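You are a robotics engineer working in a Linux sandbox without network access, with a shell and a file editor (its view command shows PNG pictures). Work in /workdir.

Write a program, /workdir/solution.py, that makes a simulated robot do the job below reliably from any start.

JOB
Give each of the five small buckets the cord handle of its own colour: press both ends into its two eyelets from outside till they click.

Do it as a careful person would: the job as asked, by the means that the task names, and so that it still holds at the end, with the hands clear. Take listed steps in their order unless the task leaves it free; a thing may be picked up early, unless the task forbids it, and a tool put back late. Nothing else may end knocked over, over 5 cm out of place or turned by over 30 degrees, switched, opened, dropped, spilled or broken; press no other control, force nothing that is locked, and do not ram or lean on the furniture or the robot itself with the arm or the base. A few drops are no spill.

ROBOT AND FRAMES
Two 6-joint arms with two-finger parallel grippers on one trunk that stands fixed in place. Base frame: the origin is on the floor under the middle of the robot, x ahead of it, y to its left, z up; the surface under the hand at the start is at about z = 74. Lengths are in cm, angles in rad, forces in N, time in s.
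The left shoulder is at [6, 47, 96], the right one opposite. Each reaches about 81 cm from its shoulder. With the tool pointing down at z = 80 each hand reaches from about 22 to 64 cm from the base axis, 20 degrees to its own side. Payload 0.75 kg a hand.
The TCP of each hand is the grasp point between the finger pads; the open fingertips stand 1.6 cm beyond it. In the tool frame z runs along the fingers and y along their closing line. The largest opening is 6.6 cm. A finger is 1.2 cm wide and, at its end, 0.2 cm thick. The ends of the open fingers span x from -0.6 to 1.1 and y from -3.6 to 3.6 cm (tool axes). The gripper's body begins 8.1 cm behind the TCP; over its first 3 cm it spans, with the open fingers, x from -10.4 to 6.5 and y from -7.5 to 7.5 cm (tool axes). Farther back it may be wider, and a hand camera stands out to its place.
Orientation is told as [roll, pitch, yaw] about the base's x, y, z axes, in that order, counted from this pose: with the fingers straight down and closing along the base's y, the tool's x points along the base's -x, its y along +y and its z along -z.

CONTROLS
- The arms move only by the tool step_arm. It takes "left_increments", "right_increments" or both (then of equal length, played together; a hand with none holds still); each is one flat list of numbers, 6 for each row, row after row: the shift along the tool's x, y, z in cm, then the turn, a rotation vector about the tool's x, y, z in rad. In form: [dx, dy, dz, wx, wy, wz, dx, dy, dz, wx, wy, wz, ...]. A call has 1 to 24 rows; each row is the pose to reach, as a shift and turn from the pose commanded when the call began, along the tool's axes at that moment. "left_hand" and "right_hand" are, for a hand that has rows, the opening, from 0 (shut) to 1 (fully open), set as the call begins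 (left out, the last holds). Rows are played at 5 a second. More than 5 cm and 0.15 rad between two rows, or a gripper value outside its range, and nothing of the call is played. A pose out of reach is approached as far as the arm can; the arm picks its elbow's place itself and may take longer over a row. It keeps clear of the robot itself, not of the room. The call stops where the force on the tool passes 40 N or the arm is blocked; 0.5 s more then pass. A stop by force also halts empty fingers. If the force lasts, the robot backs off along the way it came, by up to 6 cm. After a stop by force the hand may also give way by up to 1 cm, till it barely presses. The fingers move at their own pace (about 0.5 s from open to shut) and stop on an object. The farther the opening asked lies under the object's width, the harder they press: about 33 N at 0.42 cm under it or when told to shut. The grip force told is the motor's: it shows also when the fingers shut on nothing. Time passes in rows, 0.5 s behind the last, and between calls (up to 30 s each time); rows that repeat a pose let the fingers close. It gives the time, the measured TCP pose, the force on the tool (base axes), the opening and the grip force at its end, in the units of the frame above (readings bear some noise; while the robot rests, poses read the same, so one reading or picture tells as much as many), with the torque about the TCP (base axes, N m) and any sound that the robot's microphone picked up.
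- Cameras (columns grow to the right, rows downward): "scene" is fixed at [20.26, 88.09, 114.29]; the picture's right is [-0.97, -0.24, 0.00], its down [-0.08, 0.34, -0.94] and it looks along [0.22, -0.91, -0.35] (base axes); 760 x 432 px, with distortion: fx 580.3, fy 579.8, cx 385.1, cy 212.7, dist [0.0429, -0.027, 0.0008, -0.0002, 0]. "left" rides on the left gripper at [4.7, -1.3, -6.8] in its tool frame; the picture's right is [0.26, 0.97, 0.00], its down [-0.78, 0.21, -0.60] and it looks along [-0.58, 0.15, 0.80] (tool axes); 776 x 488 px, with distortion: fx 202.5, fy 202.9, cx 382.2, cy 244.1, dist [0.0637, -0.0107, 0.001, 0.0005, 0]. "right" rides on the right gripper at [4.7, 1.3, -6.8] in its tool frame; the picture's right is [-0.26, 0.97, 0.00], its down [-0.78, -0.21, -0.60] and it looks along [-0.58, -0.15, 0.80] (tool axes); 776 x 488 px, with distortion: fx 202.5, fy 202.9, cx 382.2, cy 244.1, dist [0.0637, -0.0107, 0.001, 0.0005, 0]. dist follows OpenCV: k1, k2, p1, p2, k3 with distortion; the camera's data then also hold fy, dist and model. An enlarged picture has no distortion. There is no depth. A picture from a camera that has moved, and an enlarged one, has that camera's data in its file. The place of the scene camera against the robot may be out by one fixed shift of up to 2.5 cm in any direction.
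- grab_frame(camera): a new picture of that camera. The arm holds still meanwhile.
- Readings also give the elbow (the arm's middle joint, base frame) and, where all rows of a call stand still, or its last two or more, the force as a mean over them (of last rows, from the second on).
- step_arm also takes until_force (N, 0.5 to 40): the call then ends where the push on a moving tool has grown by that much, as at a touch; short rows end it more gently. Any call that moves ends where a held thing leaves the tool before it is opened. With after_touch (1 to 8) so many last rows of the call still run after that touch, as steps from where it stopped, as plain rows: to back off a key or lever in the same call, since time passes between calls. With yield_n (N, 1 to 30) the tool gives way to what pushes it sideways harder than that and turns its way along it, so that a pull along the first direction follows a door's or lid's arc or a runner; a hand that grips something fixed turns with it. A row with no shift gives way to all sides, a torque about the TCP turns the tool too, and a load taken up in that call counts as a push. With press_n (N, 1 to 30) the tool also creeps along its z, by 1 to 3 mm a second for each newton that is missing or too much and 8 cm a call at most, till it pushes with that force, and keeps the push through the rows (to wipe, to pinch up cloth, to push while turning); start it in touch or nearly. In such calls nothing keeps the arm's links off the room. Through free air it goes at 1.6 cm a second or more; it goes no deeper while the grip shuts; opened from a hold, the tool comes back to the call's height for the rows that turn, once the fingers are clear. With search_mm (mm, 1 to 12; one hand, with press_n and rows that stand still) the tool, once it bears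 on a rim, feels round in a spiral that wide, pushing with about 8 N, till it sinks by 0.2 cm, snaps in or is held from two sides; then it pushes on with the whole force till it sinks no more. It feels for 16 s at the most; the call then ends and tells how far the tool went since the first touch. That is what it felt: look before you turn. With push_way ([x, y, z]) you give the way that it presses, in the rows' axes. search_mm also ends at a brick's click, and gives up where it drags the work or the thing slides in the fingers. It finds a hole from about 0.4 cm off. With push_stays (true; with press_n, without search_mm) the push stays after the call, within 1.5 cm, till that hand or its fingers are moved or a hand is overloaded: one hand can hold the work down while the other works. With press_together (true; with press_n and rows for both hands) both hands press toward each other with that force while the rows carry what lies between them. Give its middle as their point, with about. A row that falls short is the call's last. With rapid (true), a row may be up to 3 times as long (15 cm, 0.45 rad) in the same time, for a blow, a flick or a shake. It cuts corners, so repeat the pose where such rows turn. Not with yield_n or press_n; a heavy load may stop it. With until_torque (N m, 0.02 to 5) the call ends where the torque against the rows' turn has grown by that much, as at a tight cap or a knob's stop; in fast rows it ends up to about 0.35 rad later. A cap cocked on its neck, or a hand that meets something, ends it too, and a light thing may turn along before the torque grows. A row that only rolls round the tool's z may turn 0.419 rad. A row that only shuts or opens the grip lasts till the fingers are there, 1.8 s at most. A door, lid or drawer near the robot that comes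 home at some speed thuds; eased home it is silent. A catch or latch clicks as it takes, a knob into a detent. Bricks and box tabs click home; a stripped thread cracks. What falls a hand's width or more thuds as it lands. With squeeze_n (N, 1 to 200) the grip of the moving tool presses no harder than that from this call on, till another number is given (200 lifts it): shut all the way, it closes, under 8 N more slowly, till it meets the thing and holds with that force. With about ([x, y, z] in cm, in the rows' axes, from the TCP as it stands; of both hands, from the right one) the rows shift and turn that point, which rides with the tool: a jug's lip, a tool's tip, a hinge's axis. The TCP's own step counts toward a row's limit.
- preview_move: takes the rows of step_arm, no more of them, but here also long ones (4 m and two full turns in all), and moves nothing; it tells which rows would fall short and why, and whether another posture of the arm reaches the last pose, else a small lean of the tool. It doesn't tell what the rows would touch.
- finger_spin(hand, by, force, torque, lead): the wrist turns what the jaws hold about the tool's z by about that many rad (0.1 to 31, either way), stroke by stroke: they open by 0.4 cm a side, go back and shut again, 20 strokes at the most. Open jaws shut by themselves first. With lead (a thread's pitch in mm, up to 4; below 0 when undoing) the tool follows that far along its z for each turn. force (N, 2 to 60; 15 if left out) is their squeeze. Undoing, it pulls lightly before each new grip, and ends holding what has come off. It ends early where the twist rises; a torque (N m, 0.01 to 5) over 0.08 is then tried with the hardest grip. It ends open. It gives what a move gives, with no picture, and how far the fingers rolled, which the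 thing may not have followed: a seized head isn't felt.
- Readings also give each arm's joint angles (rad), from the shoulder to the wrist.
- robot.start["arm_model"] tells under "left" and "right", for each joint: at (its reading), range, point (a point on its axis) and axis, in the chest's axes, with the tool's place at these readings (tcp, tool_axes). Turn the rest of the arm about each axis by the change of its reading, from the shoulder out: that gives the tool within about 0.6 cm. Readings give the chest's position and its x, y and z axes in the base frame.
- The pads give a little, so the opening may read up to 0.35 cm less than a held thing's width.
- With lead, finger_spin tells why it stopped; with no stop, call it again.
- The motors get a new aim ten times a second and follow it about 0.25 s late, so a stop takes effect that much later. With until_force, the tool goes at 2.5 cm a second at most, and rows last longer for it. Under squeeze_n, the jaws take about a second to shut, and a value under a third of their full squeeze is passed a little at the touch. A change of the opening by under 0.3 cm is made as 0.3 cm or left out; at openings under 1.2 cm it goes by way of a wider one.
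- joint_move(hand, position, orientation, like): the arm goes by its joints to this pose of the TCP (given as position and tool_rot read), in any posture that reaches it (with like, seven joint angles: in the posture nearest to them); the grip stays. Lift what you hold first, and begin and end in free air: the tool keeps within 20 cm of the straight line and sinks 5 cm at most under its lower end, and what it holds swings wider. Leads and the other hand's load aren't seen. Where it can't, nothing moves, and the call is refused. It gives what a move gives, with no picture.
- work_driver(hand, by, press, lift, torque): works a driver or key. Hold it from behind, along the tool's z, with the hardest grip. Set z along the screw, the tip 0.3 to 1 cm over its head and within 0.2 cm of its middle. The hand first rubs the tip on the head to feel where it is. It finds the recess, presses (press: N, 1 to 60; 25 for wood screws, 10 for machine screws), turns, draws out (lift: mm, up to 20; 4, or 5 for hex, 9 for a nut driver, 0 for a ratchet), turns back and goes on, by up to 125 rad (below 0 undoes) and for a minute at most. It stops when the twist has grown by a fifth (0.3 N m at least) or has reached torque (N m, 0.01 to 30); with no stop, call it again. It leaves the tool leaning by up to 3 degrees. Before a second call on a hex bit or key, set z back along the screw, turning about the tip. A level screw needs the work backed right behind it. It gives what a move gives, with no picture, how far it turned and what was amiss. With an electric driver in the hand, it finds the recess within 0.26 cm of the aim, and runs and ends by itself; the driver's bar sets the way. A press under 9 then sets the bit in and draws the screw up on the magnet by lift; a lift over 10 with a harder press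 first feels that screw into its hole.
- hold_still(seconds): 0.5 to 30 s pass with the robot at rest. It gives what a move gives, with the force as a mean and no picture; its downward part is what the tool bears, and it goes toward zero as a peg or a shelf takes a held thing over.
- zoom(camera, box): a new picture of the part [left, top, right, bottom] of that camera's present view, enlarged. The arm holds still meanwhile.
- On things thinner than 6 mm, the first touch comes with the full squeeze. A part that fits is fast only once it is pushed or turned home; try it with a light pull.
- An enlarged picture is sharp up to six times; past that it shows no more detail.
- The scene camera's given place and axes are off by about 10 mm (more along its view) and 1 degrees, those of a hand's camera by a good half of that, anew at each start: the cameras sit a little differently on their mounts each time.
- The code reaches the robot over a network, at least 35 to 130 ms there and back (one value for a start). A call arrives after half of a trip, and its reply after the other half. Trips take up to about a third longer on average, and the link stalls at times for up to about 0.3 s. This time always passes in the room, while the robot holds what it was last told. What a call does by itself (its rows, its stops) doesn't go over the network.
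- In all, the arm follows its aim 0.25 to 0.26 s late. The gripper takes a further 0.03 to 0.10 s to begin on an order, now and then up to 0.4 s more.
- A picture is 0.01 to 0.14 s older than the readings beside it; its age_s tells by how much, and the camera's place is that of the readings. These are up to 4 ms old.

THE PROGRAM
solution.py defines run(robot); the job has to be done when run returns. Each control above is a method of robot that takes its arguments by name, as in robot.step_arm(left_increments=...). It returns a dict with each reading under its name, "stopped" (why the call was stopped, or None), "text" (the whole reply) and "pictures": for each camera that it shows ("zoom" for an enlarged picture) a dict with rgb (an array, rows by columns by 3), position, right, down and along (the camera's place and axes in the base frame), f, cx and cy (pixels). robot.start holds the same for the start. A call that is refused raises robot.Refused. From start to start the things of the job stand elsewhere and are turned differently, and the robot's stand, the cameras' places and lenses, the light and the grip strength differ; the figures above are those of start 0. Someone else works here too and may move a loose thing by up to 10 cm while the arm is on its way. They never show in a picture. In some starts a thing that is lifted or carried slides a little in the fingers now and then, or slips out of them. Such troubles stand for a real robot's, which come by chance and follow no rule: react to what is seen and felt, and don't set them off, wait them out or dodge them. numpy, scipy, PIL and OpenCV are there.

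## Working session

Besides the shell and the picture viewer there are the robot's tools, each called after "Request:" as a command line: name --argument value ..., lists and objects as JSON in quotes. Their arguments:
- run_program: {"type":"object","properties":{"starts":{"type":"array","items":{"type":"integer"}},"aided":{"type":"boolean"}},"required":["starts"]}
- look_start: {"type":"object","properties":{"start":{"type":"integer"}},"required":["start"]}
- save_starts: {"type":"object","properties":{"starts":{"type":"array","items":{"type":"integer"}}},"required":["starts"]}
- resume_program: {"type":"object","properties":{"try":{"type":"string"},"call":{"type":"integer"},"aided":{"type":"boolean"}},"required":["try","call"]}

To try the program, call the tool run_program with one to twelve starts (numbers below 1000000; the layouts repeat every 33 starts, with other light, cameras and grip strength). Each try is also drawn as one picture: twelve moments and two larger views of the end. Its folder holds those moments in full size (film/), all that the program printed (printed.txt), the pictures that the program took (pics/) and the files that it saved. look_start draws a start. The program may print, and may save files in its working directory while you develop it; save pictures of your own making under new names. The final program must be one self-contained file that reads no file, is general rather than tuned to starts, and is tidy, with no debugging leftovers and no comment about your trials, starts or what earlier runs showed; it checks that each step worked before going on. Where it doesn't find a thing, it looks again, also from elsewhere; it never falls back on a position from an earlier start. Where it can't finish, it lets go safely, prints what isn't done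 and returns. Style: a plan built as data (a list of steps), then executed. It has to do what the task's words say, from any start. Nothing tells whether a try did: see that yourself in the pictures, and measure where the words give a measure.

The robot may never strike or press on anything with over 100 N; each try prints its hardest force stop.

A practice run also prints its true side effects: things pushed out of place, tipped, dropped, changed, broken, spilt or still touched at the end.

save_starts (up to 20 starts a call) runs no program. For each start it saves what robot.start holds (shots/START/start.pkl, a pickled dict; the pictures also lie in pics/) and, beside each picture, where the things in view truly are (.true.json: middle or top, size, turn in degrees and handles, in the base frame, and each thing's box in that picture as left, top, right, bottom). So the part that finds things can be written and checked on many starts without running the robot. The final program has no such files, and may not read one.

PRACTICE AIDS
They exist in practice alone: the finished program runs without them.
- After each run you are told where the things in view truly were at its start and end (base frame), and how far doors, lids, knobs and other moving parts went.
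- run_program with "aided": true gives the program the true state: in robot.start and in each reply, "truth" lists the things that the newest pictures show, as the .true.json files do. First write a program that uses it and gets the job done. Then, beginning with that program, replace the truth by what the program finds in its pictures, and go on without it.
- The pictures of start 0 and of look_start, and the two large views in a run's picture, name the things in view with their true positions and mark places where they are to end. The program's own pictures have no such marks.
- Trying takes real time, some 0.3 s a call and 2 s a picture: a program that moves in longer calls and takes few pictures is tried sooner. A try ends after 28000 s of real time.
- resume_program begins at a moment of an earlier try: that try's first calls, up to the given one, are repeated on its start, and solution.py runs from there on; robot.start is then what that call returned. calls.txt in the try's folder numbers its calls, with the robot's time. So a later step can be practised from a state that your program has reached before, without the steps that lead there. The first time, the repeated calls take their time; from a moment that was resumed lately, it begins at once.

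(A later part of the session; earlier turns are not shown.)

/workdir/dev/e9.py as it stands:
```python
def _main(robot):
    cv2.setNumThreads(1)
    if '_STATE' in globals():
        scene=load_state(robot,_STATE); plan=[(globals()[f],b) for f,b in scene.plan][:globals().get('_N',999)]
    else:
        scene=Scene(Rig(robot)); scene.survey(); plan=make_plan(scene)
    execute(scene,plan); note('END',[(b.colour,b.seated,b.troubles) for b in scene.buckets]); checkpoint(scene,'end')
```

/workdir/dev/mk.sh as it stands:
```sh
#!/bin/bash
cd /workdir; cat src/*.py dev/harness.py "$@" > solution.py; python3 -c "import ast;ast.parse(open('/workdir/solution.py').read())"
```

```bash
cd /workdir; cat src/e_survey.py src/f_plan.py
```

```text
BUCKET_VIEWS = [((40, 32, 103), 0.0, 0.45, 0.0), ((42, 10, 103), 0.0, 0.45, 0.0)]
CORD_VIEWS = [((34, 8, 103), 0.0, 0.0, 0.0), ((34, 38, 103), 0.0, 0.0, 0.0)]
MIDDLE_VIEWS = [((34, 6, 103), -0.4, 0.0, 0.0)]
SIDE_VIEWS = [((37, 52, 102), 0.0, 0.0, 0.0), ((42, 38, 98), -1.6, 0.0, 0.0), ((42, 12, 98), -1.6, 0.0, 0.0), ((42, 24, 98), 1.3, 0.0, 0.0)]


class Bucket:
    """What is known of one bucket and of the cord of its colour."""

    def __init__(self, colour):
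        self.colour = colour
        self.place, self.angle, self.home, self.spot = None, 0.0, None, None
        self.ends, self.cord = [], np.zeros((0, 3))
        self.taken, self.seated, self.squeezes, self.troubles = False, 0, 0, 0

    def stands_at(self, place):
        self.place = np.r_[place[:2], RIM_Z]

    def is_at_spot(self):
        """Whether it stands where its cord is to be pressed in."""
        return bool(self.spot) and np.linalg.norm(self.place - self.spot[0]) < 2.8 and abs(np.sin(self.angle - self.spot[1])) < 0.36

    def eyelet(self, toward):
        """Place and axes of the eyelet that faces most nearly along a direction."""
        outward = heading(self.angle) * np.sign(heading(self.angle) @ toward)
        return self.place + EYE_OUT * outward - EYE_DROP * UP, axes_along(outward)


def wood_tint(views):
    """The table's own colour in this camera."""
    grid = plan_grid((30, -40), (50, 40), 0.5, TABLE_Z)
    tints = np.vstack([tint(sample(v.rgb, v.pixels(grid)))[v.clear(v.pixels(grid))] for v in views])
    return np.median(tints[tints[:, 1] > 0.15], 0)


def group_labels(places, distance):
    if len(places) < 2:
        return np.zeros(len(places), int)
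    return fcluster(linkage(np.array(places)[:, :2], "average"), distance, "distance") - 1


def rims_in(view):
    fits = [fit_rim(view, centre, radius) for centre, radius in find_rims(view)]
    return [(centre, axis) for centre, axis, share in fits if share > 0.6]


def calibrate(rig, shots):
    """Finds the joint errors with which all views agree on where the buckets stand."""
    sightings = []
    for arm, picture, joints in shots:
        place, rot = arm.pose_at(joints)
        sightings += [(arm, joints, rot.T @ (centre - place), rot.T @ axis, centre) for centre, axis in rims_in(arm.view(picture, joints))]
    if len(sightings) < 5:
        raise Trouble("too few buckets were seen")
    seen = np.array([sighting[4] for sighting in sightings])
    groups = group_labels(seen, 7)

    def misfit(x):
        rig.left.bias, rig.right.bias = x[:6], x[6:12]
        errors = [x[:12] / np.tile([0.02, 0.02, 0.02, 0.04, 0.04, 0.06], 2)]
        for (arm, joints, centre, axis, _), group in zip(sightings, groups):
            place, rot = arm.pose_at(joints)
            rim = np.r_[x[12 + 2 * group:14 + 2 * group], RIM_Z]
            errors += [(place + rot @ centre - rim) / (0.1 + 0.005 * np.linalg.norm(centre)), (rot @ axis)[:2] / 0.02]
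        return np.concatenate(errors)

    start = np.r_[np.zeros(12), np.ravel([seen[groups == group, :2].mean(0) for group in range(groups.max() + 1)])]
    misfit(least_squares(misfit, start, loss="soft_l1").x)


class Scene:
    """The table and the things on it, as last seen."""

    def __init__(self, rig):
        self.rig = rig
        self.buckets = [Bucket(colour) for colour in TINTS]
        self.near, self.sides, self.far = None, None, None

    def standing(self, but=None):
        return [bucket for bucket in self.buckets if bucket.place is not None and bucket is not but]

    def shoot(self, poses):
        shots = []
        for arm in self.rig.free_arms():
            arm.other.park()
            for pose in poses:
                arm.travel(*arm.mirrored(pose), Arm.WIDE)
                shots.append((arm, arm.picture(), arm.joints))
        return shots

    def survey(self):
        """Calibrates both hands and maps the table."""
        shots = self.shoot(BUCKET_VIEWS + CORD_VIEWS + SIDE_VIEWS)
        for arm in self.rig.arms:
            own = [(picture, joints) for owner, picture, joints in shots if owner is arm]
            arm.mount = fit_mount([picture for picture, _ in own], *arm.mount, arm.width)
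            arm.wood = wood_tint([arm.view(*shot) for shot in own])
        calibrate(self.rig, shots)
        views = [arm.view(picture, joints) for arm, picture, joints in shots]
        self.map_buckets(views)
        self.map_edges([self.hide_buckets(view) for view in views])
        self.map_cords(views)

    def look_again(self, poses):
        views = [arm.view(picture, joints) for arm, picture, joints in self.shoot(poses)]
        self.map_buckets(views)
        self.map_cords([self.hide_buckets(view) for view in views])

    def map_edges(self, views):
        grid = plan_grid((12, -80), (82, 80), 0.5, TABLE_Z)
        votes = np.zeros(grid.shape[:2])
        for view in views:
            pixels = view.pixels(grid)
            wooden = (tint(sample(view.rgb, pixels)) - view.wood > 0.6 * GREY).all(-1)
            votes += view.clear(pixels) * (wooden - 0.5) * unit(view.place - grid)[..., 2] ** 4
        wooden = np.sign(votes)
        near = np.cumsum(wooden[:70, 80:-80].mean(1)).argmin()
        across_table = np.cumsum(wooden[near + 4:near + 50].mean(0) - 0.05)
        self.near, self.sides = grid[near, 0, 0], grid[0, [across_table[:160].argmin(), 160 + across_table[160:].argmax()], 1]
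        ends = grid[near + np.cumsum(wooden[near:] + 0.1, 0).argmax(0), 0, 0]
        on_table = (grid[0, :, 1] > self.sides[0] + 4) & (grid[0, :, 1] < self.sides[1] - 4)
        self.far = grid[0, on_table, 1], ndimage.minimum_filter(ndimage.median_filter(ends[on_table], 25), 9)

    def map_buckets(self, views):
        sightings = [(centre, wall_colours(view, centre), np.linalg.norm(centre - view.place) ** -3) for view in views for centre, _ in rims_in(view)]
        if not sightings:
            return
        centres, colours, weights = map(np.array, zip(*sightings))
        groups = group_labels(centres, 7)
        members = [groups == group for group in range(groups.max() + 1)]
        votes = np.array([colours[member].sum(0) / (colours[member].sum() + 0.02) for member in members])
        for group, index in zip(*linear_sum_assignment(-votes)):
            if votes[group, index] > 0.4:
                self.buckets[index].stands_at(np.average(centres[members[group]], 0, weights[members[group]]))

    def hide_buckets(self, view):
        """Marks what the buckets cover in a view, so that their walls are not taken for cords."""
        for bucket in self.standing():
            outline = np.vstack([circle(bucket.place, RIM_RADIUS + 0.5, 16)[0], circle(bucket.place - RIM_HEIGHT * UP, FOOT_RADIUS + 0.6, 16)[0]])
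            view.hide(outline)
        return view

    def map_cords(self, views):
        """Renews what is known of the loose cords, as far as these views show the table."""
        low, high = (self.near - 1, self.sides[0] + 1), (max(bucket.place[0] for bucket in self.standing()) + 4, self.sides[1] - 1)
        grid = plan_grid(low, high, 0.2, TABLE_Z + 0.3)

        def steepness(points):
            return np.array([view.clear(view.pixels(points)) * unit(view.place - points)[..., 2] for view in views])

        steep = steepness(grid)
        steepest = steep > np.maximum(0.5, steep.max(0) - 0.02)
        for bucket in (bucket for bucket in self.buckets if not bucket.taken):
            lying, found = np.zeros(grid.shape[:2], bool), []
            for view, own in zip(views, steepest):
                match = view.match(bucket.colour)
                lying |= (sample(match, view.pixels(grid)) > 0.4) & own
                found += find_plugs(view, match, np.maximum(low, view.place[:2] - 30), np.minimum(high, view.place[:2] + 30))
            found = [end for end in found if bucket.colour != "black" or (end[1] - end[2][:, 0])[0] > self.near + 1.2]
            found += [(0.41 if steepness(place[None]).max() > 0.8 else 0.7, place, axes) for place, axes in bucket.ends]
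            groups = group_labels([place - rot[:, 0] for _, place, rot in found], 1.6)
            ends = [[end for end, label in zip(found, groups) if label == group] for group in set(groups)]
            ends.sort(key=lambda sightings: -sum((score - 0.4) ** 2 for score, _, _ in sightings))
            bucket.ends = [max(sightings, key=lambda end: end[0])[1:] for sightings in ends[:2]]
            unseen = bucket.cord[steepness(bucket.cord).max(0) < 0.5] if len(bucket.cord) else bucket.cord
            bucket.cord = np.vstack([grid[lying & (grid[..., 0] > self.near + 1.5)], unseen])


FINGER_SECTIONS = [(1.6, -0.55, 0.55, 0.25), (0.3, -1.0, 0.8, 0.8), (-1.0, -1.4, 1.05, 1.35), (-2.0, -1.8, 1.4, 2.0),
                   (-3.0, -2.1, 1.7, 2.6), (-4.5, -2.7, 2.1, 3.6), (-6.3, -3.3, 2.3, 4.0)]
HAND_BOXES = [((-3, -7.5, -11), (3, 7.5, -8.1)), ((-10.5, -2.5, -14), (-3, 2.5, -10)), ((3, -3, -12), (7, 3, -6.3))]
PLUG_OPENING, WALL_OPENING = 2.8, 2.8
GRASP, SLOPE = np.array([-1.1, 0.0, 1.25]), 0.2
WORK_ROLL = 0.25


def hand_points(opening):
    """Points all over the fingers and the gripper's body, in tool axes."""
    fingers = [(x, side * (opening / 2 + thick * share), z) for z, back, front, thick in FINGER_SECTIONS
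               for side in (-1, 1) for x, share in ((back, 0.3), (0, 1), (front, 1))]
    return np.vstack([fingers] + [list(product(*(np.linspace(a, b, int((b - a) / 2) + 2) for a, b in zip(*box)))) for box in HAND_BOXES])


OPEN_HAND, SHUT_HAND = hand_points(PLUG_OPENING), hand_points(1.0)


def crowding(gap, wanted=2.0, least=0.4):
    return np.inf if gap < least else 2 * max(0.0, wanted - gap) ** 2


def cheapest(options):
    """The option whose first item, its cost, is lowest; None if none is possible."""
    return min((option for option in options if np.isfinite(option[0])), key=lambda option: option[0], default=None)


def gaps(scene, points, but=None):
    """How far points keep from the buckets and from what stands behind them."""
    x, y, z = np.moveaxis(points, -1, 0)
    gap = np.interp(y, *scene.far) - x + 0.25 * (z - TABLE_Z)
    for bucket in scene.standing(but):
        gap = np.minimum(gap, np.maximum(np.hypot(x - bucket.place[0], y - bucket.place[1]) - RIM_RADIUS, z - RIM_Z - RIM_ROLL))
        for side in (-7.5, 7.5) if bucket.seated else ():
            plug = bucket.place + side * heading(bucket.angle)
            gap = np.minimum(gap, np.maximum(np.hypot(x - plug[0], y - plug[1]) - 1.2, z - RIM_Z))
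    return gap


def hand_gap(scene, arm, place, rot, hand=OPEN_HAND, but=None):
    """The room round a hand, which also has to keep out of the other arm's corner."""
    points = place + hand @ rot.T
    return min(gaps(scene, points, but).min(), (arm.sign * points[:, 1]).min() + 32)


def plan_pick(scene, bucket, ends, arms, but=None):
    """The best way to take a cord end: cost, arm, end, pitch, roll."""
    options = []
    strange = np.vstack([other.cord for other in scene.buckets if other is not bucket])
    for end, arm in product(ends, arms):
        local = (strange - end[0]) @ end[1] + [1.0, 0, 0]
        clutter = min(12.0, 0.2 * np.sum((np.abs(local[:, 0]) < 1.3) & (np.abs(local[:, 1]) < 1.9)))
        handover = np.clip(arm.sign * bucket.place[1], 0, 8)
        for pitch, roll in product((SLOPE, 0.1, 0.3), (0, -0.15, 0.15, -0.3, 0.3, -0.42, 0.42)):
            place, rot = plug_grasp(*end, pitch, roll)
            cost = arm.strain(place, rot) + 0.3 * arm.strain([*place[:2], CLEAR_Z], rot) + crowding(hand_gap(scene, arm, place, rot, but=but))
            options.append((cost + clutter + handover + 10 * abs(pitch - SLOPE) + 25 * roll ** 2, arm, end, pitch, roll))
    return cheapest(options)


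def plug_grasp(place, axes, pitch, roll):
    """The tool's pose for holding a plug that has its front face at a place."""
    rot = facing(bearing(axes[:, 0]), pitch + np.arcsin(axes[2, 0]), roll)
    return place - rot @ GRASP, rot


def standing_costs(scene, bucket, places):
    """How ill each place suits a bucket: near an edge, near other buckets, or on cords."""
    room = gaps(scene, places, bucket) - RIM_RADIUS
    edge = np.minimum.reduce([places[:, 0] - scene.near, places[:, 1] - scene.sides[0], scene.sides[1] - places[:, 1]]) - FOOT_RADIUS
    costs = np.where((room < 0.8) | (edge < 1.5), np.inf, 2 * np.maximum(2 - room, 0) ** 2 + 0.3 * np.maximum(5 - edge, 0) ** 2)
    for other in scene.buckets:
        if len(other.cord):
            under = np.clip((FOOT_RADIUS + 2 - cdist(places[:, :2], other.cord[:, :2])) / 1.5, 0, 1)
            costs += np.minimum(0.15 * under.sum(1), 6)
        for place, axes in other.ends:
            costs += 15 * np.clip(FOOT_RADIUS + 2.6 - np.linalg.norm((places - place + 0.7 * axes[:, 0])[:, :2], axis=1), 0, 2)
    return costs


def plan_work_spot(scene, bucket):
    """Where both hands can best get at a bucket's eyelets: cost, place, angle, roll of the hands."""
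    places = plan_grid((scene.near + 6, -21), (55, 21.1), 1.0, RIM_Z).reshape(-1, 3)
    costs = standing_costs(scene, bucket, places) + 0.004 * places[:, 1] ** 2
    best = (np.inf,)
    for index in np.argsort(costs):
        if costs[index] >= best[0]:
            break
        for skew, roll in product((0, -0.3, 0.3), (-WORK_ROLL, WORK_ROLL)):
            cost = costs[index] + 10 * skew ** 2
            for arm in scene.rig.arms:
                outward = arm.sign * heading(np.pi / 2 + skew)
                place, rot = plug_grasp(places[index] + EYE_OUT * outward - EYE_DROP * UP, axes_along(-outward), SLOPE, roll)
                cost += arm.strain(place, rot)
                if cost < best[0]:
                    loop = place + np.array([3.5 * outward, 6 * outward]) - UP
                    cost += crowding(min(hand_gap(scene, arm, place + 2 * outward, rot, but=bucket), gaps(scene, loop, bucket).min()))
            best = cheapest([best, (cost, places[index], np.pi / 2 + skew, roll)]) or best
    return cheapest([best])


def plan_way(scene, bucket, goal, swing):
    """A bucket's way between the others, by one corner: cost, and the places and turns at the corner and the end."""
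    corners = plan_grid((scene.near + 5, scene.sides[0] + 6), (58, scene.sides[1] - 6), 2.0, RIM_Z).reshape(-1, 1, 3)
    corners = np.vstack([corners, [[(bucket.place + goal) / 2]]])
    parts = np.linspace(0, 1, 21)[1:, None]
    path = np.hstack([bucket.place + parts * (corners - bucket.place), corners + parts * (goal - corners)])
    length = np.linalg.norm(corners - bucket.place, axis=2) + np.linalg.norm(corners - goal, axis=2)
    room = gaps(scene, path, bucket) - RIM_RADIUS
    least = min(0.5, gaps(scene, bucket.place, bucket) - RIM_RADIUS - 0.1)
    costs = np.where(room.min(1) < least, np.inf, 0.05 * length[:, 0] + 3 * (np.maximum(2.5 - room, 0) ** 2).mean(1))
    options = []
    for share in (0.5, 0.0, 1.0):
        angles = bucket.angle + swing * np.r_[share * parts[:, 0], share + (1 - share) * parts[:, 0]]
        lobes = 7.5 * np.array([heading(angle) for angle in angles])
        plugs = np.minimum(gaps(scene, path + lobes, bucket), gaps(scene, path - lobes, bucket))
        total = costs + 3 * bool(bucket.seated) * (np.maximum(2.5 - plugs, 0) ** 2).mean(1)
        options.append((total.min(), [(corners[total.argmin(), 0], share * swing), (goal, swing)]))
    return options


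def wall_grasp(centre, angle, side, pitch):
    """The tool's pose for holding a bucket by its wall."""
    return centre + 5.8 * heading(angle) - 0.7 * UP, facing(angle + side * np.pi / 2, pitch, side * 0.12)


def plan_carry(scene, bucket, arms, goal, swings):
    """The best way to carry a bucket to a place, turning it by one of some angles: cost, arm, grasp, way."""
    best = (np.inf,)
    for swing, (base, way), arm in ((s, way, arm) for s in swings for way in plan_way(scene, bucket, goal, s) for arm in arms):
        for offset, side, pitch in product((0.7, 1.1, 1.57, 2.05, 2.45, -0.7, -1.1, -1.57, -2.05, -2.45), (-1, 1), (0.0, 0.25, 0.5)):
            cost, rolls = base + swings[swing] + 2 * abs(pitch - 0.25), []
            for (centre, turned), hand in zip([(bucket.place, 0.0)] + way, (OPEN_HAND, SHUT_HAND, OPEN_HAND)):
                if cost >= best[0]:
                    break
                place, rot = wall_grasp(centre, bucket.angle + offset + turned, side, pitch)
                cost += 0.6 * arm.strain(place, rot) + 0.2 * arm.strain([*place[:2], CLEAR_Z], rot)
                if cost < best[0]:
                    cost += crowding(hand_gap(scene, arm, place, rot, hand, bucket))
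                    rolls.append(arm.sign * (arm.posture(place, rot) @ [-1, 0, 0, 0, 0, 1]) - turned)
            if cost < best[0] and np.ptp(rolls) < np.pi:
                best = cost, arm, (offset, side, pitch), way
    return cheapest([best])
```

```bash
cd /workdir; sed -n 1,260p src/g_job.py
```

```text
HANGING = (35, 17, 128), np.pi / 2, -0.2, -0.8
TAKING = (35, -14, 97), np.pi - 1.65, SLOPE - np.pi / 2, 0.0
ABREAST = (33, 8.5, 106), 0.0, 0.3, -0.3
ABREAST_HIGH = (33, 8.5, 120), 0.0, 0.3, -0.5


class Plug:
    """A cord end between the fingers, in tool axes."""

    def __init__(self, place, rot):
        self.place, self.rot = place * [1, 0, 1], axes_along(rot[:, 0] * [1, 0, 1], -UP)
        self.seated = False

    @property
    def tip(self):
        return self.place + PIN_LENGTH * self.rot[:, 0]

    @property
    def slope(self):
        return float(np.arcsin(self.rot[2, 0]))

    @property
    def fault(self):
        """Over 1 if the plug sits too ill in the fingers to be pressed home."""
        x, _, z = self.place - self.rot[:, 0]
        return max(abs(x + 0.15) / 0.42, (z - 1.0) / 0.4, (1.0 - z) / 0.8, abs(self.slope - SLOPE) / 0.18)


def locate_plug(arm, colour, place, axes, search, slack):
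    """The pose of a loose plug that lies within `search` cm of a place."""
    view = arm.peer(place - axes[:, 0], 3.0 + 2.2 * search)
    match, sight = view.match(colour), axes_along(place - view.place, view.axes[:, 1])
    span = np.arange(-search, search + 0.01, 0.12)
    places = place + np.stack(np.meshgrid(np.array([-0.7, 0, 0.7]) * search, span, span), -1).reshape(-1, 3) @ sight.T
    scores = plug_score(view, match, places, axes)
    place, axes, edges = fit_plug(view, colour, places[scores.argmax()], axes, slack)
    note("plug", round(scores.max(), 2), edges, place, axes[:, 0], "in hand", (place - arm.pose[0]) @ arm.pose[1], axes[:, 0] @ arm.pose[1])
    if scores.max() < 0.4 or edges < 12:
        raise Trouble(f"the {colour} cord's end is not where it was")
    return place, axes


def measure_plug(arm):
    """Looks how the plug sits in the fingers now; it may have slid or pivoted."""
    plug = arm.plug
    view = arm.view_from(arm.enlarged(arm.at(plug.place + [0.4, 0, 0]), 4.2), np.zeros(3), np.eye(3))
    place, rot, score = fit_held(view, plug.place, plug.rot, (0.08, 0.04, 0.08, 0.05, 0.04))
    for slope in (-0.5, -0.25, 0.0, 0.2, 0.45) if score < 0.58 else ():
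        axes = axes_along([-np.cos(slope), 0, np.sin(slope)], -UP)
        fit = fit_held(view, np.array([0, 0, 1.1]) + 1.1 * axes[:, 0], axes, (0.3, 0.04, 0.25, 0.12, 0.04))
        if fit[2] - 0.06 > score:
            place, rot, score = fit[0], fit[1], fit[2] - 0.06
    plug.place, plug.rot = place, rot
    note("held", arm.side, arm.plug.place, arm.plug.rot[:, 0], round(score, 2), "fault", round(arm.plug.fault, 2))


def shut_on_plug(arm, place, axes):
    at, rot = arm.pose
    arm.grip(0)
    note("shut", arm.width, arm.read("gripper_force"))
    if 0.9 < arm.width < 1.35:
        arm.plug = Plug((place - at) @ rot, rot.T @ axes)
        measure_plug(arm)
    if not arm.plug or arm.plug.fault > 2.5:
        let_go(arm)
        raise Trouble("the fingers did not get the plug properly")


def let_go(arm):
    arm.plug = None
    arm.grip(PLUG_OPENING)


def check_grips(rig):
    for arm in rig.holders():
        if arm.width < 0.75:
            raise Trouble(f"the plug has left the {arm.side} hand")


def pick_cord(scene, bucket):
    rig = scene.rig
    if bucket.seated or rig.holders():
        return
    plan = plan_pick(scene, bucket, bucket.ends, rig.arms)
    note("pick plan", plan and (round(plan[0], 1), plan[1].side, plan[2][0], plan[3:]))
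    if not plan:
        raise Trouble(f"no end of the {bucket.colour} cord can be taken")
    _, arm, (place, axes), pitch, roll = plan
    arm.other.park()
    at, rot = plug_grasp(place, axes, pitch, roll)
    arm.travel([*at[:2], CLEAR_Z], rot, PLUG_OPENING)
    for height, search, opening in ((5.0, 2.2, None), (1.8, 0.8, None), (0.8 * abs(roll) - 0.1, 0.8, 2.2)):
        at, rot = plug_grasp(place, axes, pitch, roll)
        arm.go(at - min(height, 1.8) * rot[:, 2] + max(height - 1.8, 0) * UP, rot, opening, pace=2.5)
        place, axes = locate_plug(arm, bucket.colour, place, axes, search, (0.6, 0.6, 0.6, 0.08, 0.3))
    for _ in range(2):
        error = (place - arm.at(GRASP)) @ arm.pose[1] * [1, 1, arm.read("contact_force")[2] < 6]
        if (np.abs(error) < [0.2, 0.4, 0.25]).all():
            break
        rig.nudge({arm: (GRASP, arm.at(GRASP + error))})
        place, axes = locate_plug(arm, bucket.colour, place, axes, 0.6, (0.4, 0.4, 0.4, 0.08, 0.2))
    shut_on_plug(arm, place, axes)
    arm.rise(CLEAR_Z, pace=1.5)
    check_grips(rig)
    bucket.taken, bucket.ends, bucket.cord = True, [], np.zeros((0, 3))
    arm.park()
    check_grips(rig)


def sight_bucket(scene, bucket, arm):
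    """Takes a close look at a bucket for its place and, while its eyelets are empty, for its turn."""
    options = []
    for angle, pitch in product(np.arange(16) * np.pi / 8, (0.15, 0.4)):
        rot = facing(angle + np.pi, pitch)
        place = bucket.place + 10 * heading(angle) + 11 * UP - rot @ (arm.mount[0] * [0, -1, 0])
        options.append((0.3 * arm.strain(place, rot) + crowding(hand_gap(scene, arm, place, rot), 6, 3), angle, place, rot))
    looked = []
    for _ in range(3):
        choice = cheapest((cost + 4 * np.sin(angle - bucket.angle) ** 2 + sum(12 * np.cos(angle - old) ** 4 for old in looked), angle, *pose)
                          for cost, angle, *pose in options)
        if not choice:
            break
        looked.append(choice[1])
        arm.travel(*choice[2:], Arm.WIDE)
        view = arm.peer(bucket.place, 20)
        rims = [fit_rim(view, *rim) for rim in find_rims(view, bucket.place[:2] - 2, bucket.place[:2] + 2)]
        if not rims or rims[0][2] < 0.5 or np.linalg.norm(rims[0][0] - bucket.place) > 3.5:
            break
        centre, axis, _ = rims[0]
        score, _, axes = find_eyelet(view, centre, axis)
        note("sight", bucket.colour, centre, axis, round(rims[0][2], 2), "eye", round(score, 2), axes is not None and round(bearing(axes[:, 0]), 2))
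        bucket.stands_at(centre)
        if bucket.seated:
            return
        if score > 0.6:
            bucket.angle = bearing(axes[:, 0])
            return
    raise Trouble(f"the {bucket.colour} bucket is not where it was")


def carry(scene, bucket, arm, grasp, way):
    """Takes a bucket by its wall and carries it just above the table."""
    offset, side, pitch = grasp
    place, rot = wall_grasp(bucket.place, bucket.angle + offset, side, pitch)
    arm.travel(place - 4 * rot[:, 2], rot, WALL_OPENING)
    centre, _, share = fit_rim(arm.view(arm.picture()), bucket.place)
    note("rim", centre - bucket.place, round(share, 2))
    if share < 0.3 or np.linalg.norm(centre - bucket.place) > 1.8:
        raise Trouble(f"the {bucket.colour} bucket is not where it was")
    arm.go(*wall_grasp(centre, bucket.angle + offset, side, pitch), pace=1.0)
    arm.grip(0)
    note("shut", arm.width)
    if not 0.04 < arm.width < 0.45:
        raise Trouble(f"the fingers did not get the {bucket.colour} bucket's wall")
    (place, rot), angle = arm.pose, bucket.angle
    arm.load = place[2]
    arm.go(place + 3 * UP, rot, pace=1.0)
    for goal, swing in way:
        if arm.width < 0.04:
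            raise Trouble(f"the {bucket.colour} bucket has slipped from the fingers")
        spin = turn(swing * UP)
        arm.go(np.r_[goal[:2], centre[2] + 3] + spin @ (place - centre), spin @ rot, pace=1.8)
        bucket.stands_at(goal)
        bucket.angle = angle + swing
    set_down(arm)


def set_down(arm):
    """Lowers a carried bucket to the height at which it was taken, and lets go."""
    (place, rot), level, arm.load = arm.pose, arm.load, None
    if arm.width > 0.04:
        arm.go([*place[:2], level + 0.1], rot, pace=0.6)
    arm.grip(WALL_OPENING)
    arm.go(arm.at([0, 0, -4]), rot, pace=1.5)


def bring_bucket(scene, bucket):
    rig = scene.rig
    if bucket.seated or bucket.is_at_spot():
        return
    for arm in rig.free_arms():
        if np.linalg.norm((bucket.place - arm.shoulder)[:2]) > 71 or bucket.troubles > 1 and arm.sign * bucket.place[1] < 0:
            take_hanging_end(arm, bucket.colour)
    if not rig.free_arms():
        drop_end(rig.left if bucket.place[1] > 0 else rig.right)
    arm = rig.free_arms()[0]
    scene.look_again(MIDDLE_VIEWS)
    sight_bucket(scene, bucket, arm)
    bucket.home = bucket.home or (bucket.place, bucket.angle)
    spot = plan_work_spot(scene, bucket)
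    note("spot", spot)
    if not spot:
        raise Trouble(f"there is no room to work on the {bucket.colour} bucket")
    bucket.spot = goal, angle, _ = spot[1:]
    swing = (angle - bucket.angle) % np.pi
    plan = plan_carry(scene, bucket, [arm], goal, {swing: 0.5 * swing, swing - np.pi: 0.5 * (np.pi - swing)})
    note("carry plan", plan and (plan[0], plan[2:]))
    if not plan:
        raise Trouble(f"the {bucket.colour} bucket cannot be brought")
    carry(scene, bucket, *plan[1:])
    sight_bucket(scene, bucket, arm)
    if not bucket.is_at_spot():
        raise Trouble(f"the {bucket.colour} bucket does not stand as it should")


def hold_abreast(rig, pose=ABREAST):
    """Brings both hands, with the cord between them, side by side over the table."""
    low = {arm: arm.pose for arm in rig.arms if arm.pose[0][2] < CLEAR_Z}
    if low:
        rig.drive({arm: arm.raised(CLEAR_Z + 6) for arm in low}, pace=2.0)
    rig.go({arm: arm.mirrored(pose) for arm in rig.arms}, pace=2.5)


def drop_end(arm):
    """Lets one hand's end of the cord swing down, high above the table."""
    hold_abreast(arm.rig, ABREAST_HIGH)
    let_go(arm)
    arm.rig.wait(1.5)


def take_hanging_end(arm, colour):
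    rig = arm.rig
    place, rot = arm.mirrored(TAKING)
    arm.rise(place[2] + 1)
    rig.go({arm: (place - 10 * rot[:, 2], rot), arm.other: arm.other.mirrored(HANGING)}, pace=3.0)
    arm.grip(Arm.WIDE)
    rig.wait(2.5)
    check_grips(rig)
    place, axes = locate_plug(arm, colour, place - UP, axes_along(-UP, rot[:, 2]), 4.5, (1.0, 1.0, 1.0, 0.15, 0.15))
    for back, search in ((3.5, 1.5), (0.0, 0.8)):
        rot = axes_along(-axes[:, 0], rot[:, 2]) @ turn([0, -SLOPE, 0])
        arm.go(place - rot @ (GRASP + [0, 0, back - 0.1]), rot, 3.4, least=5)
        place, axes = locate_plug(arm, colour, place, axes, search, (0.6, 0.6, 0.6, 0.08, 0.08))
    for _ in range(3):
        if (np.abs((place - arm.at(GRASP - [0, 0, 0.1])) @ arm.pose[1]) < [0.16, 0.4, 0.2]).all():
            break
        rig.nudge({arm: (GRASP - [0, 0, 0.1], place)})
        place, axes = locate_plug(arm, colour, place, axes, 0.6, (0.4, 0.4, 0.4, 0.05, 0.05))
    shut_on_plug(arm, place, axes)
    hold_abreast(rig)
    check_grips(rig)


def take_both_ends(scene, bucket):
    """Gets a plug into each hand, and takes anew one that sits badly."""
    rig = scene.rig
    if bucket.seated == 2:
        return
    for allowed in (0.7, 0.9, 1.1, 1.3):
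        for arm in rig.free_arms():
            take_hanging_end(arm, bucket.colour)
        loose = [arm for arm in rig.arms if not arm.plug.seated]
        for arm in loose:
            measure_plug(arm)
        worst = max(loose, key=lambda arm: arm.plug.fault)
        if worst.plug.fault < allowed:
            return
        drop_end(worst)
```

```bash
cd /workdir; sed -n 260,500p src/g_job.py
```

```text
        drop_end(worst)
    raise Trouble("the plugs keep sitting badly in the fingers")


def eyelet_view(arm, place, span):
    view = arm.peer(place, span)
    at, rot = arm.pose
    view.hide(at + (arm.plug.place + 1.06 * lathe(PLUG_BODY + PLUG_BARB, 12) @ arm.plug.rot.T) @ rot.T)
    return view


def sight_eyelet(arm, place, axes, search):
    """The pose of the open eyelet before a held plug, or None."""
    view = eyelet_view(arm, place, 3.0 + 1.8 * search)
    place, axes, edges = fit_eyelet(view, place, axes, search, (0.3 * min(search, 2) + 0.05,) * 3 + (0.03, 0.02 + 0.05 * search))
    score = eyelet_score(view, place[None], axes)[0]
    note("eyelet", arm.side, place, axes[:, 0], edges, round(score, 2), "rel", (place - arm.at(arm.plug.tip)) @ axes)
    return (place, axes_along(axes[:, 0] * [1, 1, 0])) if edges >= 15 and score > 0.35 else None


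def come_round(rig, eyes, roll, back, height):
    """Takes each loose pin to the robot's side of its eyelet, so that the cord hangs clear of the bucket."""
    poses = {}
    for arm, (place, axes) in eyes.items():
        rot = facing(bearing(-axes[:, 0]), SLOPE, roll)
        offset = [-PIN_LENGTH, 0, height * (height > 12)] if arm.plug.seated else [1.4, arm.sign * back, height]
        poses[arm] = place + axes @ offset - rot @ arm.plug.tip, rot
    rig.go(poses, pace=2.0)
    check_grips(rig)


def find_eyelets(rig, bucket, eyes, roll):
    """Each hand looks for its eyelet over the edge of its fingers."""
    unseen = [arm for arm in rig.arms if not arm.plug.seated]
    for height, search in ((8.0, 2.4), (11.0, 4.0)):
        if unseen:
            come_round(rig, eyes, roll, 7.0, height)
        for arm in list(unseen):
            eye = sight_eyelet(arm, *eyes[arm], search)
            if eye:
                eyes[arm] = eye
                unseen.remove(arm)
    if not bucket.seated:
        bucket.stands_at((eyes[rig.left][0] + eyes[rig.right][0]) / 2)
        bucket.angle = bearing(eyes[rig.left][1][:, 0] - eyes[rig.right][1][:, 0])
        if unseen or not bucket.is_at_spot():
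            bucket.spot = None
    if unseen or not bucket.spot:
        raise Trouble(f"the {bucket.colour} bucket has left its place")
    come_round(rig, eyes, roll, 6.5, 1.5)


def line_up(arm, place, axes, roll, gap):
    """Joint readings with the pin before an eyelet, from which it goes in straight while the shoulder rests."""
    rot = facing(bearing(-axes[:, 0]), np.clip(arm.plug.slope, 0.05, 0.45), roll)
    joints = arm.posture(place - rot @ arm.plug.tip, rot)
    if joints is None:
        raise Trouble(f"the {arm.side} hand cannot reach its eyelet")
    return arm.shifted(joints, arm.plug.tip, gap * axes[:, 0], Arm.WITHOUT_SHOULDER)


def pin_offset(arm, place, axes):
    return (arm.at(arm.plug.tip) - place) @ axes


def aim_pins(rig, eyes, roll):
    """Brings each loose pin close before its hole."""
    arms = [arm for arm in rig.arms if not arm.plug.seated]
    for _ in range(2):
        rig.drive({arm: line_up(arm, *eyes[arm], roll, 1.4) for arm in arms}, pace=1.0, least=5)
        for arm in arms:
            eyes[arm] = sight_eyelet(arm, *eyes[arm], 1.0) or eyes[arm]
        if all(np.linalg.norm(pin_offset(arm, *eyes[arm]) - [1.4, 0, 0]) < 0.7 for arm in arms):
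            break
    for arm in arms:
        measure_plug(arm)
        if arm.plug.fault > 1.3:
            raise Trouble(f"the plug has shifted in the {arm.side} hand")
    for gap in (1.0, 0.7, 0.4, 0.25, 0.25, 0.25, 0.25, 0.25):
        astray = [arm for arm in arms if (np.abs(pin_offset(arm, *eyes[arm]) - [gap, 0, 0]) > [0.1, 0.07, 0.08]).any()]
        if astray:
            rig.nudge({arm: (arm.plug.tip, eyes[arm][0] + gap * eyes[arm][1][:, 0]) for arm in astray})
        for arm in arms if gap == 0.7 else ():
            eyes[arm] = sight_eyelet(arm, *eyes[arm], 0.3) or eyes[arm]


def enter_holes(rig, eyes):
    """Both pins go in at the same moment, for one alone would fling the light bucket aside. Tells whether both are in."""
    arms, routes = [arm for arm in rig.arms if not arm.plug.seated], {}
    mode = int(_tm.time() * 1000) % 3; before = [pin_offset(arm, *eyes[arm]) for arm in arms]
    for arm in arms:
        place, axes = eyes[arm]
        start = arm.inverse(*arm.aim)
        goal = arm.shifted(arm.joints, arm.plug.tip, place - 0.35 * axes[:, 0] - arm.at(arm.plug.tip), Arm.WITHOUT_SHOULDER)
        order = goal + arm.trim + arm.lead(goal, 0.8 * np.tanh((goal - arm.joints) / 0.003))
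        routes[arm] = [arm.chain(start + part * (order - start))[:2] for part in ((0.25, 0.5, 0.75, 1), (1, 1), (1.8, 1, 1))[mode]]
    rig.play(routes)
    inside = []
    for arm in arms:
        axes = eyes[arm][1]
        place = arm.at(arm.plug.tip) + 0.2 * axes[:, 0]
        inside.append(washer_around(eyelet_view(arm, place, 4.0), place, axes))
    note("ENTER", mode, inside, before, [pin_offset(arm, *eyes[arm]) for arm in arms])
    return all(inside)


def squeeze(rig, eyes, most):
    """Presses the plugs toward each other with growing force till they click, then eases off. Returns the clicks."""
    base = {arm: arm.inverse(*arm.aim) for arm in rig.arms}
    lean = {arm: -arm.GIVE * (eyes[arm][1][:, 0] @ arm.jacobian(arm.joints, arm.plug.tip)[:3]) for arm in rig.arms}
    wanted, rig.heard = sum(not arm.plug.seated for arm in rig.arms), ""
    for force in (7, 12, *range(15, most + 1, 2)):
        rig.play({arm: arm.route(base[arm] + force * lean[arm], 3) for arm in rig.arms})
        note("squeeze", force, [(pin_offset(arm, *eyes[arm]).round(2), (arm.read("contact_force") @ eyes[arm][1]).round()) for arm in rig.arms])
        if rig.heard.count("snap") >= wanted:
            break
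    rig.play({arm: arm.route(base[arm] + 6 * lean[arm], 4) for arm in rig.arms})
    return min(rig.heard.count("snap"), wanted)


def back_off(rig, eyes, distance):
    """Draws the loose pins back."""
    rig.nudge({arm: (arm.plug.tip, arm.at(arm.plug.tip) + distance * eyes[arm][1][:, 0]) for arm in rig.arms if not arm.plug.seated}, rows=5)


def press_ends_in(scene, bucket):
    rig = scene.rig
    if bucket.seated == 2:
        return
    eyes = {arm: bucket.eyelet([0, arm.sign, 0]) for arm in rig.arms}
    roll = bucket.spot[2]
    come_round(rig, eyes, roll, 6.0, 15.0)
    for _ in range(6):
        find_eyelets(rig, bucket, eyes, roll)
        checkpoint(scene, "ready")
        aim_pins(rig, eyes, roll)
        if enter_holes(rig, eyes):
            clicks = squeeze(rig, eyes, min(21 + 2 * bucket.squeezes, 27))
            note("RESULT", bucket.colour, clicks)
            bucket.seated, bucket.squeezes = bucket.seated + clicks, bucket.squeezes + 1
            if bucket.seated == 2:
                return
            if clicks:
                back_off(rig, eyes, 0.8)
                free = [arm for arm in rig.arms if sight_eyelet(arm, arm.at(arm.plug.tip) - 1.1 * eyes[arm][1][:, 0], eyes[arm][1], 1.0)]
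                if len(free) != 1:
                    raise Trouble("it is not clear which plug has clicked")
                free[0].other.plug.seated = True
        back_off(rig, eyes, 1.6)
    raise Trouble(f"the {bucket.colour} cord's pins keep missing the holes")


def release_ends(scene, bucket):
    rig = scene.rig
    arms = rig.holders()
    for arm in arms:
        arm.plug = None
    if arms:
        rig.play({arm: [arm.aim] * 4 for arm in arms}, PLUG_OPENING)
        rig.go({arm: (arm.at([1.0, 0, -5]), arm.pose[1]) for arm in arms}, pace=1.5)
        rig.go({arm: (arm.at([6.0, 0, -7]), arm.pose[1]) for arm in arms})


def put_back(scene, bucket):
    home, angle = bucket.home
    if np.linalg.norm(bucket.place - home) < 3:
        return
    scene.look_again(CORD_VIEWS)
    places = home + plan_grid((-14, -12), (1, 12.1), 1.0, 0).reshape(-1, 3)
    costs = standing_costs(scene, bucket, places) + np.linalg.norm(places - home, axis=1)
    for side in (-9, 9):
        costs += 2 * np.maximum(2.5 - gaps(scene, places + side * heading(angle) - 3 * UP, bucket), 0) ** 2
    swing = (angle - bucket.angle) % np.pi
    swings = {swing + half + extra: 8 * abs(extra) for half in (0, -np.pi) for extra in (0, -0.4, 0.4)}
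    plan = plan_carry(scene, bucket, scene.rig.arms, places[costs.argmin()], swings)
    note("back plan", places[costs.argmin()] - home, plan and (plan[0], plan[1].side, plan[2:]))
    if not plan:
        raise Trouble(f"the {bucket.colour} bucket cannot be put back")
    plan[1].other.park()
    sight_bucket(scene, bucket, plan[1])
    carry(scene, bucket, *plan[1:])
    sight_bucket(scene, bucket, plan[1])


def recover(scene, bucket):
    """Brings the hands into a known state after a trouble, and looks at the table again."""
    rig = scene.rig
    rig.wait(0.5)
    for arm in rig.arms:
        if arm.load is not None:
            set_down(arm)
        if arm.plug and arm.width < 0.75:
            let_go(arm)
    if len(rig.holders()) == 2:
        hold_abreast(rig)
    else:
        bucket.taken = bool(rig.holders() or bucket.seated)
        for arm in rig.free_arms() + rig.holders():
            arm.park()
        scene.look_again(BUCKET_VIEWS + CORD_VIEWS + (SIDE_VIEWS if bucket.troubles > 1 else []))


STEPS = [pick_cord, bring_bucket, take_both_ends, press_ends_in, release_ends, put_back]


def make_plan(scene):
    def difficulty(bucket):
        plan = bucket.place is not None and plan_pick(scene, bucket, bucket.ends, scene.rig.arms)
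        return plan[0] + 0.2 * abs(plan[2][0][1]) if plan else np.inf

    return [(step, bucket) for bucket in sorted(scene.buckets, key=difficulty) for step in STEPS]


def execute(scene, plan):
    while plan:
        step, bucket = plan.pop(0)
        checkpoint(scene, bucket.colour + "_" + step.__name__, [(step, bucket)] + plan)
        try:
            step(scene, bucket)
        except (Trouble, scene.rig.robot.Refused) as trouble:
            note("TROUBLE", bucket.colour, step.__name__, trouble)
            bucket.troubles += 1
            others = [entry for entry in plan if entry[1] is not bucket]
            again = [(step, bucket) for step in STEPS]
            if bucket.troubles > 5:
                if scene.rig.holders():
                    return
                plan = others
            elif scene.rig.holders() or bucket.troubles % 2:
                plan = [(recover, bucket)] + again + others
            else:
                plan = [(recover, bucket)] + others + again
```

```bash
cd /workdir; dev/mk.sh dev/e9.py
```

```text
(no output)
```

Request:
run_program --starts '[99,100,103,104,105,106]'

```text
start 99: the program ran to its end; ended at 1593 s after 1192 calls; force stops 2, the hardest at 52 N; side effects: none; picture: runs/036_start99/film.png
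truly, at the start (base frame, cm): cord handle middle [31.6, -5.0, 74.3]; cord end middle [29.0, -13.3, 74.6], turned -2.0 degrees; cord end middle [33.6, -13.5, 74.6], turned 178.0 degrees; cord handle middle [32.6, -22.9, 74.3]; cord end middle [27.8, -30.1, 74.6], turned -16.0 degrees; cord end middle [32.4, -31.6, 74.6], turned 160.0 degrees; cord handle middle [31.4, 12.9, 74.3]; cord end middle [30.2, 21.5, 74.6], turned -6.0 degrees; cord end middle [35.0, 20.8, 74.6], turned 170.0 degrees; cord handle middle [30.3, 25.8, 74.3]; cord end middle [27.6, 34.1, 74.6], turned 4.0 degrees; cord end middle [32.4, 34.3, 74.6], turned 179.0 degrees; cord handle middle [36.1, -9.3, 74.3]; cord end middle [31.4, -2.0, 74.6], turned 18.0 degrees; cord end middle [36.1, -0.6, 74.6], turned -166.0 degrees; small bucket middle [55.2, -15.9, 79.4], turned -89.0 degrees
truly, at the end (base frame, cm): cord handle middle [46.6, 35.4, 79.5]; cord end middle [52.6, 39.5, 83.2], turned 100.0 degrees; cord end middle [39.5, 37.2, 83.2], turned 100.0 degrees; cord handle middle [32.6, -22.9, 74.3]; cord end middle [27.8, -30.1, 74.6], turned -16.0 degrees; cord end middle [32.4, -31.6, 74.6], turned 160.0 degrees; cord handle middle [52.4, 0.7, 79.0]; cord end middle [58.9, 3.8, 83.2], turned -87.0 degrees; cord end middle [45.7, 2.9, 83.2], turned -88.0 degrees; cord handle middle [55.6, -12.8, 79.3]; cord end middle [62.6, -14.6, 83.2], turned 99.0 degrees; cord end middle [49.5, -16.7, 83.2], turned 99.0 degrees; cord handle middle [42.4, -35.4, 79.7]; cord end middle [38.2, -29.4, 83.2], turned -120.0 degrees; cord end middle [49.8, -35.9, 83.2], turned -119.0 degrees; small bucket middle [44.0, -32.7, 79.4], turned -119.0 degrees

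start 100: the program ran to its end; ended at 946 s after 679 calls; force stops 0; side effects: cord black a is still touched; picture: runs/036_start100/film.png
truly, at the start (base frame, cm): cord handle middle [45.9, -12.2, 74.3]; cord end middle [42.5, -19.3, 74.6], turned -25.0 degrees; cord end middle [46.7, -21.3, 74.6], turned 155.0 degrees; cord handle middle [32.8, -24.6, 74.3]; cord end middle [35.3, -32.9, 74.6], turned 35.0 degrees; cord end middle [39.3, -30.3, 74.6], turned -150.0 degrees; cord handle middle [45.3, 25.7, 74.3]; cord end middle [38.6, 31.3, 74.6], turned 38.0 degrees; cord end middle [42.5, 34.0, 74.6], turned -148.0 degrees; cord handle middle [37.5, 35.6, 74.3]; cord end middle [38.3, 43.5, 74.6], turned -5.0 degrees; cord end middle [43.1, 42.9, 74.6], turned 170.0 degrees; cord handle middle [37.0, -3.8, 74.3]; cord end middle [33.6, 4.2, 74.6], turned 9.0 degrees; cord end middle [38.3, 4.8, 74.6], turned -175.0 degrees; small bucket middle [58.7, 28.9, 79.4], turned -106.0 degrees
truly, at the end (base frame, cm): cord handle middle [60.2, 41.6, 79.8]; cord end middle [66.0, 46.1, 83.2], turned 101.0 degrees; cord end middle [53.0, 43.5, 83.2], turned 101.0 degrees; cord handle middle [34.8, 14.5, 114.8]; cord end middle [35.5, 17.1, 127.9], turned 165.0 degrees; cord end middle [34.7, 15.6, 98.8], turned 179.0 degrees; cord handle middle [45.3, 25.7, 74.3]; cord end middle [38.6, 31.3, 74.6], turned 38.0 degrees; cord end middle [42.5, 34.0, 74.6], turned -148.0 degrees; cord handle middle [37.5, 35.6, 74.3]; cord end middle [38.3, 43.5, 74.6], turned -5.0 degrees; cord end middle [43.1, 42.9, 74.6], turned 170.0 degrees; cord handle middle [57.8, -25.5, 79.7]; cord end middle [64.5, -28.2, 83.5], turned 94.0 degrees; cord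 end middle [51.3, -29.1, 83.1], turned 94.0 degrees; small bucket middle [38.5, 0.1, 79.4], turned 2.0 degrees

start 103: the program ran to its end; ended at 1444 s after 1034 calls; force stops 2, the hardest at 48 N; side effects: none; picture: runs/036_start103/film.png
truly, at the start (base frame, cm): cord handle middle [36.7, -4.7, 74.3]; cord end middle [33.2, -12.7, 74.6], turned 171.0 degrees; cord end middle [38.1, -13.3, 74.6], turned -8.0 degrees; cord handle middle [43.7, -32.5, 74.3]; cord end middle [42.5, -39.8, 74.6], turned -14.0 degrees; cord end middle [47.0, -41.1, 74.6], turned 165.0 degrees; cord handle middle [39.6, 13.9, 74.3]; cord end middle [33.0, 19.7, 74.6], turned 35.0 degrees; cord end middle [37.1, 22.3, 74.6], turned -149.0 degrees; cord handle middle [40.7, 38.2, 74.3]; cord end middle [34.0, 43.8, 74.6], turned 37.0 degrees; cord end middle [38.0, 46.5, 74.6], turned -148.0 degrees; cord handle middle [29.9, -0.6, 74.3]; cord end middle [33.9, 6.9, 74.6], turned -32.0 degrees; cord end middle [37.5, 3.8, 74.6], turned -43.0 degrees; small bucket middle [54.6, -9.7, 79.4], turned -93.0 degrees
truly, at the end (base frame, cm): cord handle middle [51.5, 43.3, 79.9]; cord end middle [56.0, 49.1, 83.2], turned 116.0 degrees; cord end middle [44.0, 43.2, 83.2], turned 116.0 degrees; cord handle middle [43.7, -32.6, 74.2]; cord end middle [42.5, -39.8, 74.6], turned -14.0 degrees; cord end middle [47.3, -41.2, 74.6], turned 164.0 degrees; cord handle middle [52.8, 5.6, 79.3]; cord end middle [58.7, 9.6, 83.2], turned -79.0 degrees; cord end middle [45.6, 7.1, 83.2], turned -79.0 degrees; cord handle middle [55.6, -7.7, 79.6]; cord end middle [61.5, -12.0, 83.2], turned 79.0 degrees; cord end middle [48.5, -9.4, 83.2], turned 79.0 degrees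; cord handle middle [53.2, -34.0, 79.4]; cord end middle [46.2, -31.8, 83.4], turned -85.0 degrees; cord end middle [59.5, -30.4, 83.1], turned -89.0 degrees; small bucket middle [52.8, -31.1, 79.4], turned 96.0 degrees

start 104: the program ran to its end; ended at 929 s after 672 calls; force stops 0; side effects: cord black a is still touched; picture: runs/036_start104/film.png
truly, at the start (base frame, cm): cord handle middle [35.1, -16.4, 74.3]; cord end middle [35.6, -25.0, 74.6], turned 22.0 degrees; cord end middle [40.1, -23.4, 74.6], turned -163.0 degrees; cord handle middle [28.5, -35.0, 74.3]; cord end middle [30.5, -43.5, 74.6], turned 31.0 degrees; cord end middle [34.7, -41.2, 74.6], turned -153.0 degrees; cord handle middle [36.4, 17.9, 74.3]; cord end middle [34.1, 25.9, 74.6], turned 172.0 degrees; cord end middle [37.7, 26.6, 74.6], turned -172.0 degrees; cord handle middle [29.7, 27.2, 74.3]; cord end middle [27.7, 35.7, 74.6], turned -3.0 degrees; cord end middle [32.6, 35.4, 74.6], turned 177.0 degrees; cord handle middle [40.5, -6.6, 74.3]; cord end middle [36.1, 0.9, 74.6], turned 17.0 degrees; cord end middle [40.7, 2.1, 74.6], turned -168.0 degrees; small bucket middle [51.5, -11.2, 79.4], turned -88.0 degrees
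truly, at the end (base frame, cm): cord handle middle [46.2, 38.0, 79.6]; cord end middle [51.4, 43.1, 83.2], turned 109.0 degrees; cord end middle [38.7, 38.7, 83.2], turned 111.0 degrees; cord handle middle [35.3, 14.1, 114.7]; cord end middle [35.4, 14.2, 98.7], turned 118.0 degrees; cord handle middle [36.4, 17.9, 74.3]; cord end middle [34.1, 25.9, 74.6], turned 172.0 degrees; cord end middle [37.7, 26.6, 74.6], turned -172.0 degrees; cord handle middle [51.8, -7.9, 79.7]; cord end middle [58.5, -10.9, 83.2], turned 91.0 degrees; cord end middle [45.2, -11.2, 83.2], turned 92.0 degrees; cord handle middle [40.5, -6.6, 74.3]; cord end middle [36.1, 0.9, 74.6], turned 17.0 degrees; cord end middle [40.7, 2.1, 74.6], turned -168.0 degrees; small bucket middle [51.5, 3.0, 79.4], turned -86.0 degrees; small bucket middle [32.9, -12.4, 79.4], turned -172.0 degrees

start 105: the program ran to its end; ended at 1016 s after 730 calls; force stops 0; side effects: none; picture: runs/036_start105/film.png
truly, at the start (base frame, cm): cord handle middle [38.9, -8.3, 74.3]; cord end middle [36.3, -16.6, 74.6], turned 1.0 degrees; cord end middle [41.1, -16.7, 74.6], turned 177.0 degrees; cord handle middle [28.8, -34.8, 74.3]; cord end middle [30.9, -43.3, 74.6], turned 32.0 degrees; cord end middle [35.0, -40.9, 74.6], turned -152.0 degrees; cord handle middle [39.2, 9.4, 74.3]; cord end middle [37.0, 17.8, 74.6], turned 1.0 degrees; cord end middle [41.8, 17.7, 74.6], turned 176.0 degrees; cord handle middle [36.3, 24.6, 74.3]; cord end middle [38.3, 33.1, 74.6], turned -27.0 degrees; cord end middle [42.5, 30.8, 74.6], turned 149.0 degrees; cord handle middle [28.0, -9.7, 74.3]; cord end middle [29.8, -1.1, 74.6], turned -25.0 degrees; cord end middle [34.0, -3.4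, 74.6], turned 150.0 degrees; small bucket middle [53.0, 20.3, 79.4], turned -93.0 degrees
truly, at the end (base frame, cm): cord handle middle [54.8, 36.2, 79.7]; cord end middle [61.2, 39.2, 84.0], turned 128.0 degrees; cord end middle [47.9, 38.9, 83.0], turned 95.0 degrees; cord handle middle [54.0, 17.4, 79.9]; cord end middle [60.2, 21.3, 83.6], turned 95.0 degrees; cord end middle [47.0, 19.9, 83.1], turned 96.0 degrees; cord handle middle [53.1, 0.0, 79.3]; cord end middle [46.0, 1.7, 83.2], turned -79.0 degrees; cord end middle [59.1, 3.9, 83.2], turned -80.0 degrees; cord handle middle [52.7, -9.3, 79.4]; cord end middle [59.4, -11.8, 83.5], turned 92.0 degrees; cord end middle [46.2, -12.7, 83.1], turned 93.0 degrees; cord handle middle [43.4, -32.3, 79.5]; cord end middle [37.4, -28.4, 83.7], turned -104.0 degrees; cord end middle [50.5, -30.6, 83.1], turned -102.0 degrees; small bucket middle [53.8, 20.6, 79.5], turned -84.0 degrees

start 106: the program ran to its end; ended at 913 s after 649 calls; force stops 0; side effects: cord black b is still touched; picture: runs/036_start106/film.png
truly, at the start (base frame, cm): cord handle middle [41.9, -3.9, 74.3]; cord end middle [36.6, -10.8, 74.6], turned -20.0 degrees; cord end middle [41.0, -12.6, 74.6], turned 156.0 degrees; cord handle middle [49.9, -34.4, 74.3]; cord end middle [45.9, -42.2, 74.6], turned -9.0 degrees; cord handle middle [38.6, 15.1, 74.3]; cord end middle [35.4, 23.1, 74.6], turned 8.0 degrees; cord end middle [40.2, 23.6, 74.6], turned -177.0 degrees; cord handle middle [40.3, 25.8, 74.3]; cord end middle [33.9, 31.6, 74.6], turned 34.0 degrees; cord end middle [38.0, 34.2, 74.6], turned -151.0 degrees; cord handle middle [35.3, 3.7, 74.3]; cord end middle [34.4, 12.3, 74.6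], turned -7.0 degrees; cord end middle [39.1, 11.5, 74.6], turned 168.0 degrees; small bucket middle [56.1, -11.0, 79.4], turned -90.0 degrees; small bucket middle [56.7, 17.5, 79.4], turned -94.0 degrees
truly, at the end (base frame, cm): cord handle middle [56.8, 31.8, 80.1]; cord end middle [63.5, 34.4, 83.9], turned 80.0 degrees; cord end middle [50.3, 35.5, 83.1], turned 86.0 degrees; cord handle middle [34.5, -13.9, 114.5]; cord end middle [34.4, -14.2, 98.5], turned 135.0 degrees; cord end middle [35.0, -17.1, 127.8], turned -153.0 degrees; cord handle middle [57.4, -0.4, 79.7]; cord end middle [50.3, 1.7, 83.2], turned -81.0 degrees; cord end middle [63.5, 3.7, 83.2], turned -81.0 degrees; cord handle middle [56.8, -8.2, 79.3]; cord end middle [49.9, -10.2, 83.2], turned 83.0 degrees; cord handle middle [39.9, 11.0, 74.3]; cord end middle [34.2, 12.3, 74.6], turned -8.0 degrees; cord end middle [37.3, 22.1, 74.6], turned 24.0 degrees; small bucket middle [38.8, -1.7, 79.4], turned 172.0 degrees; small bucket middle [56.5, -11.0, 79.4], turned -97.0 degrees
```

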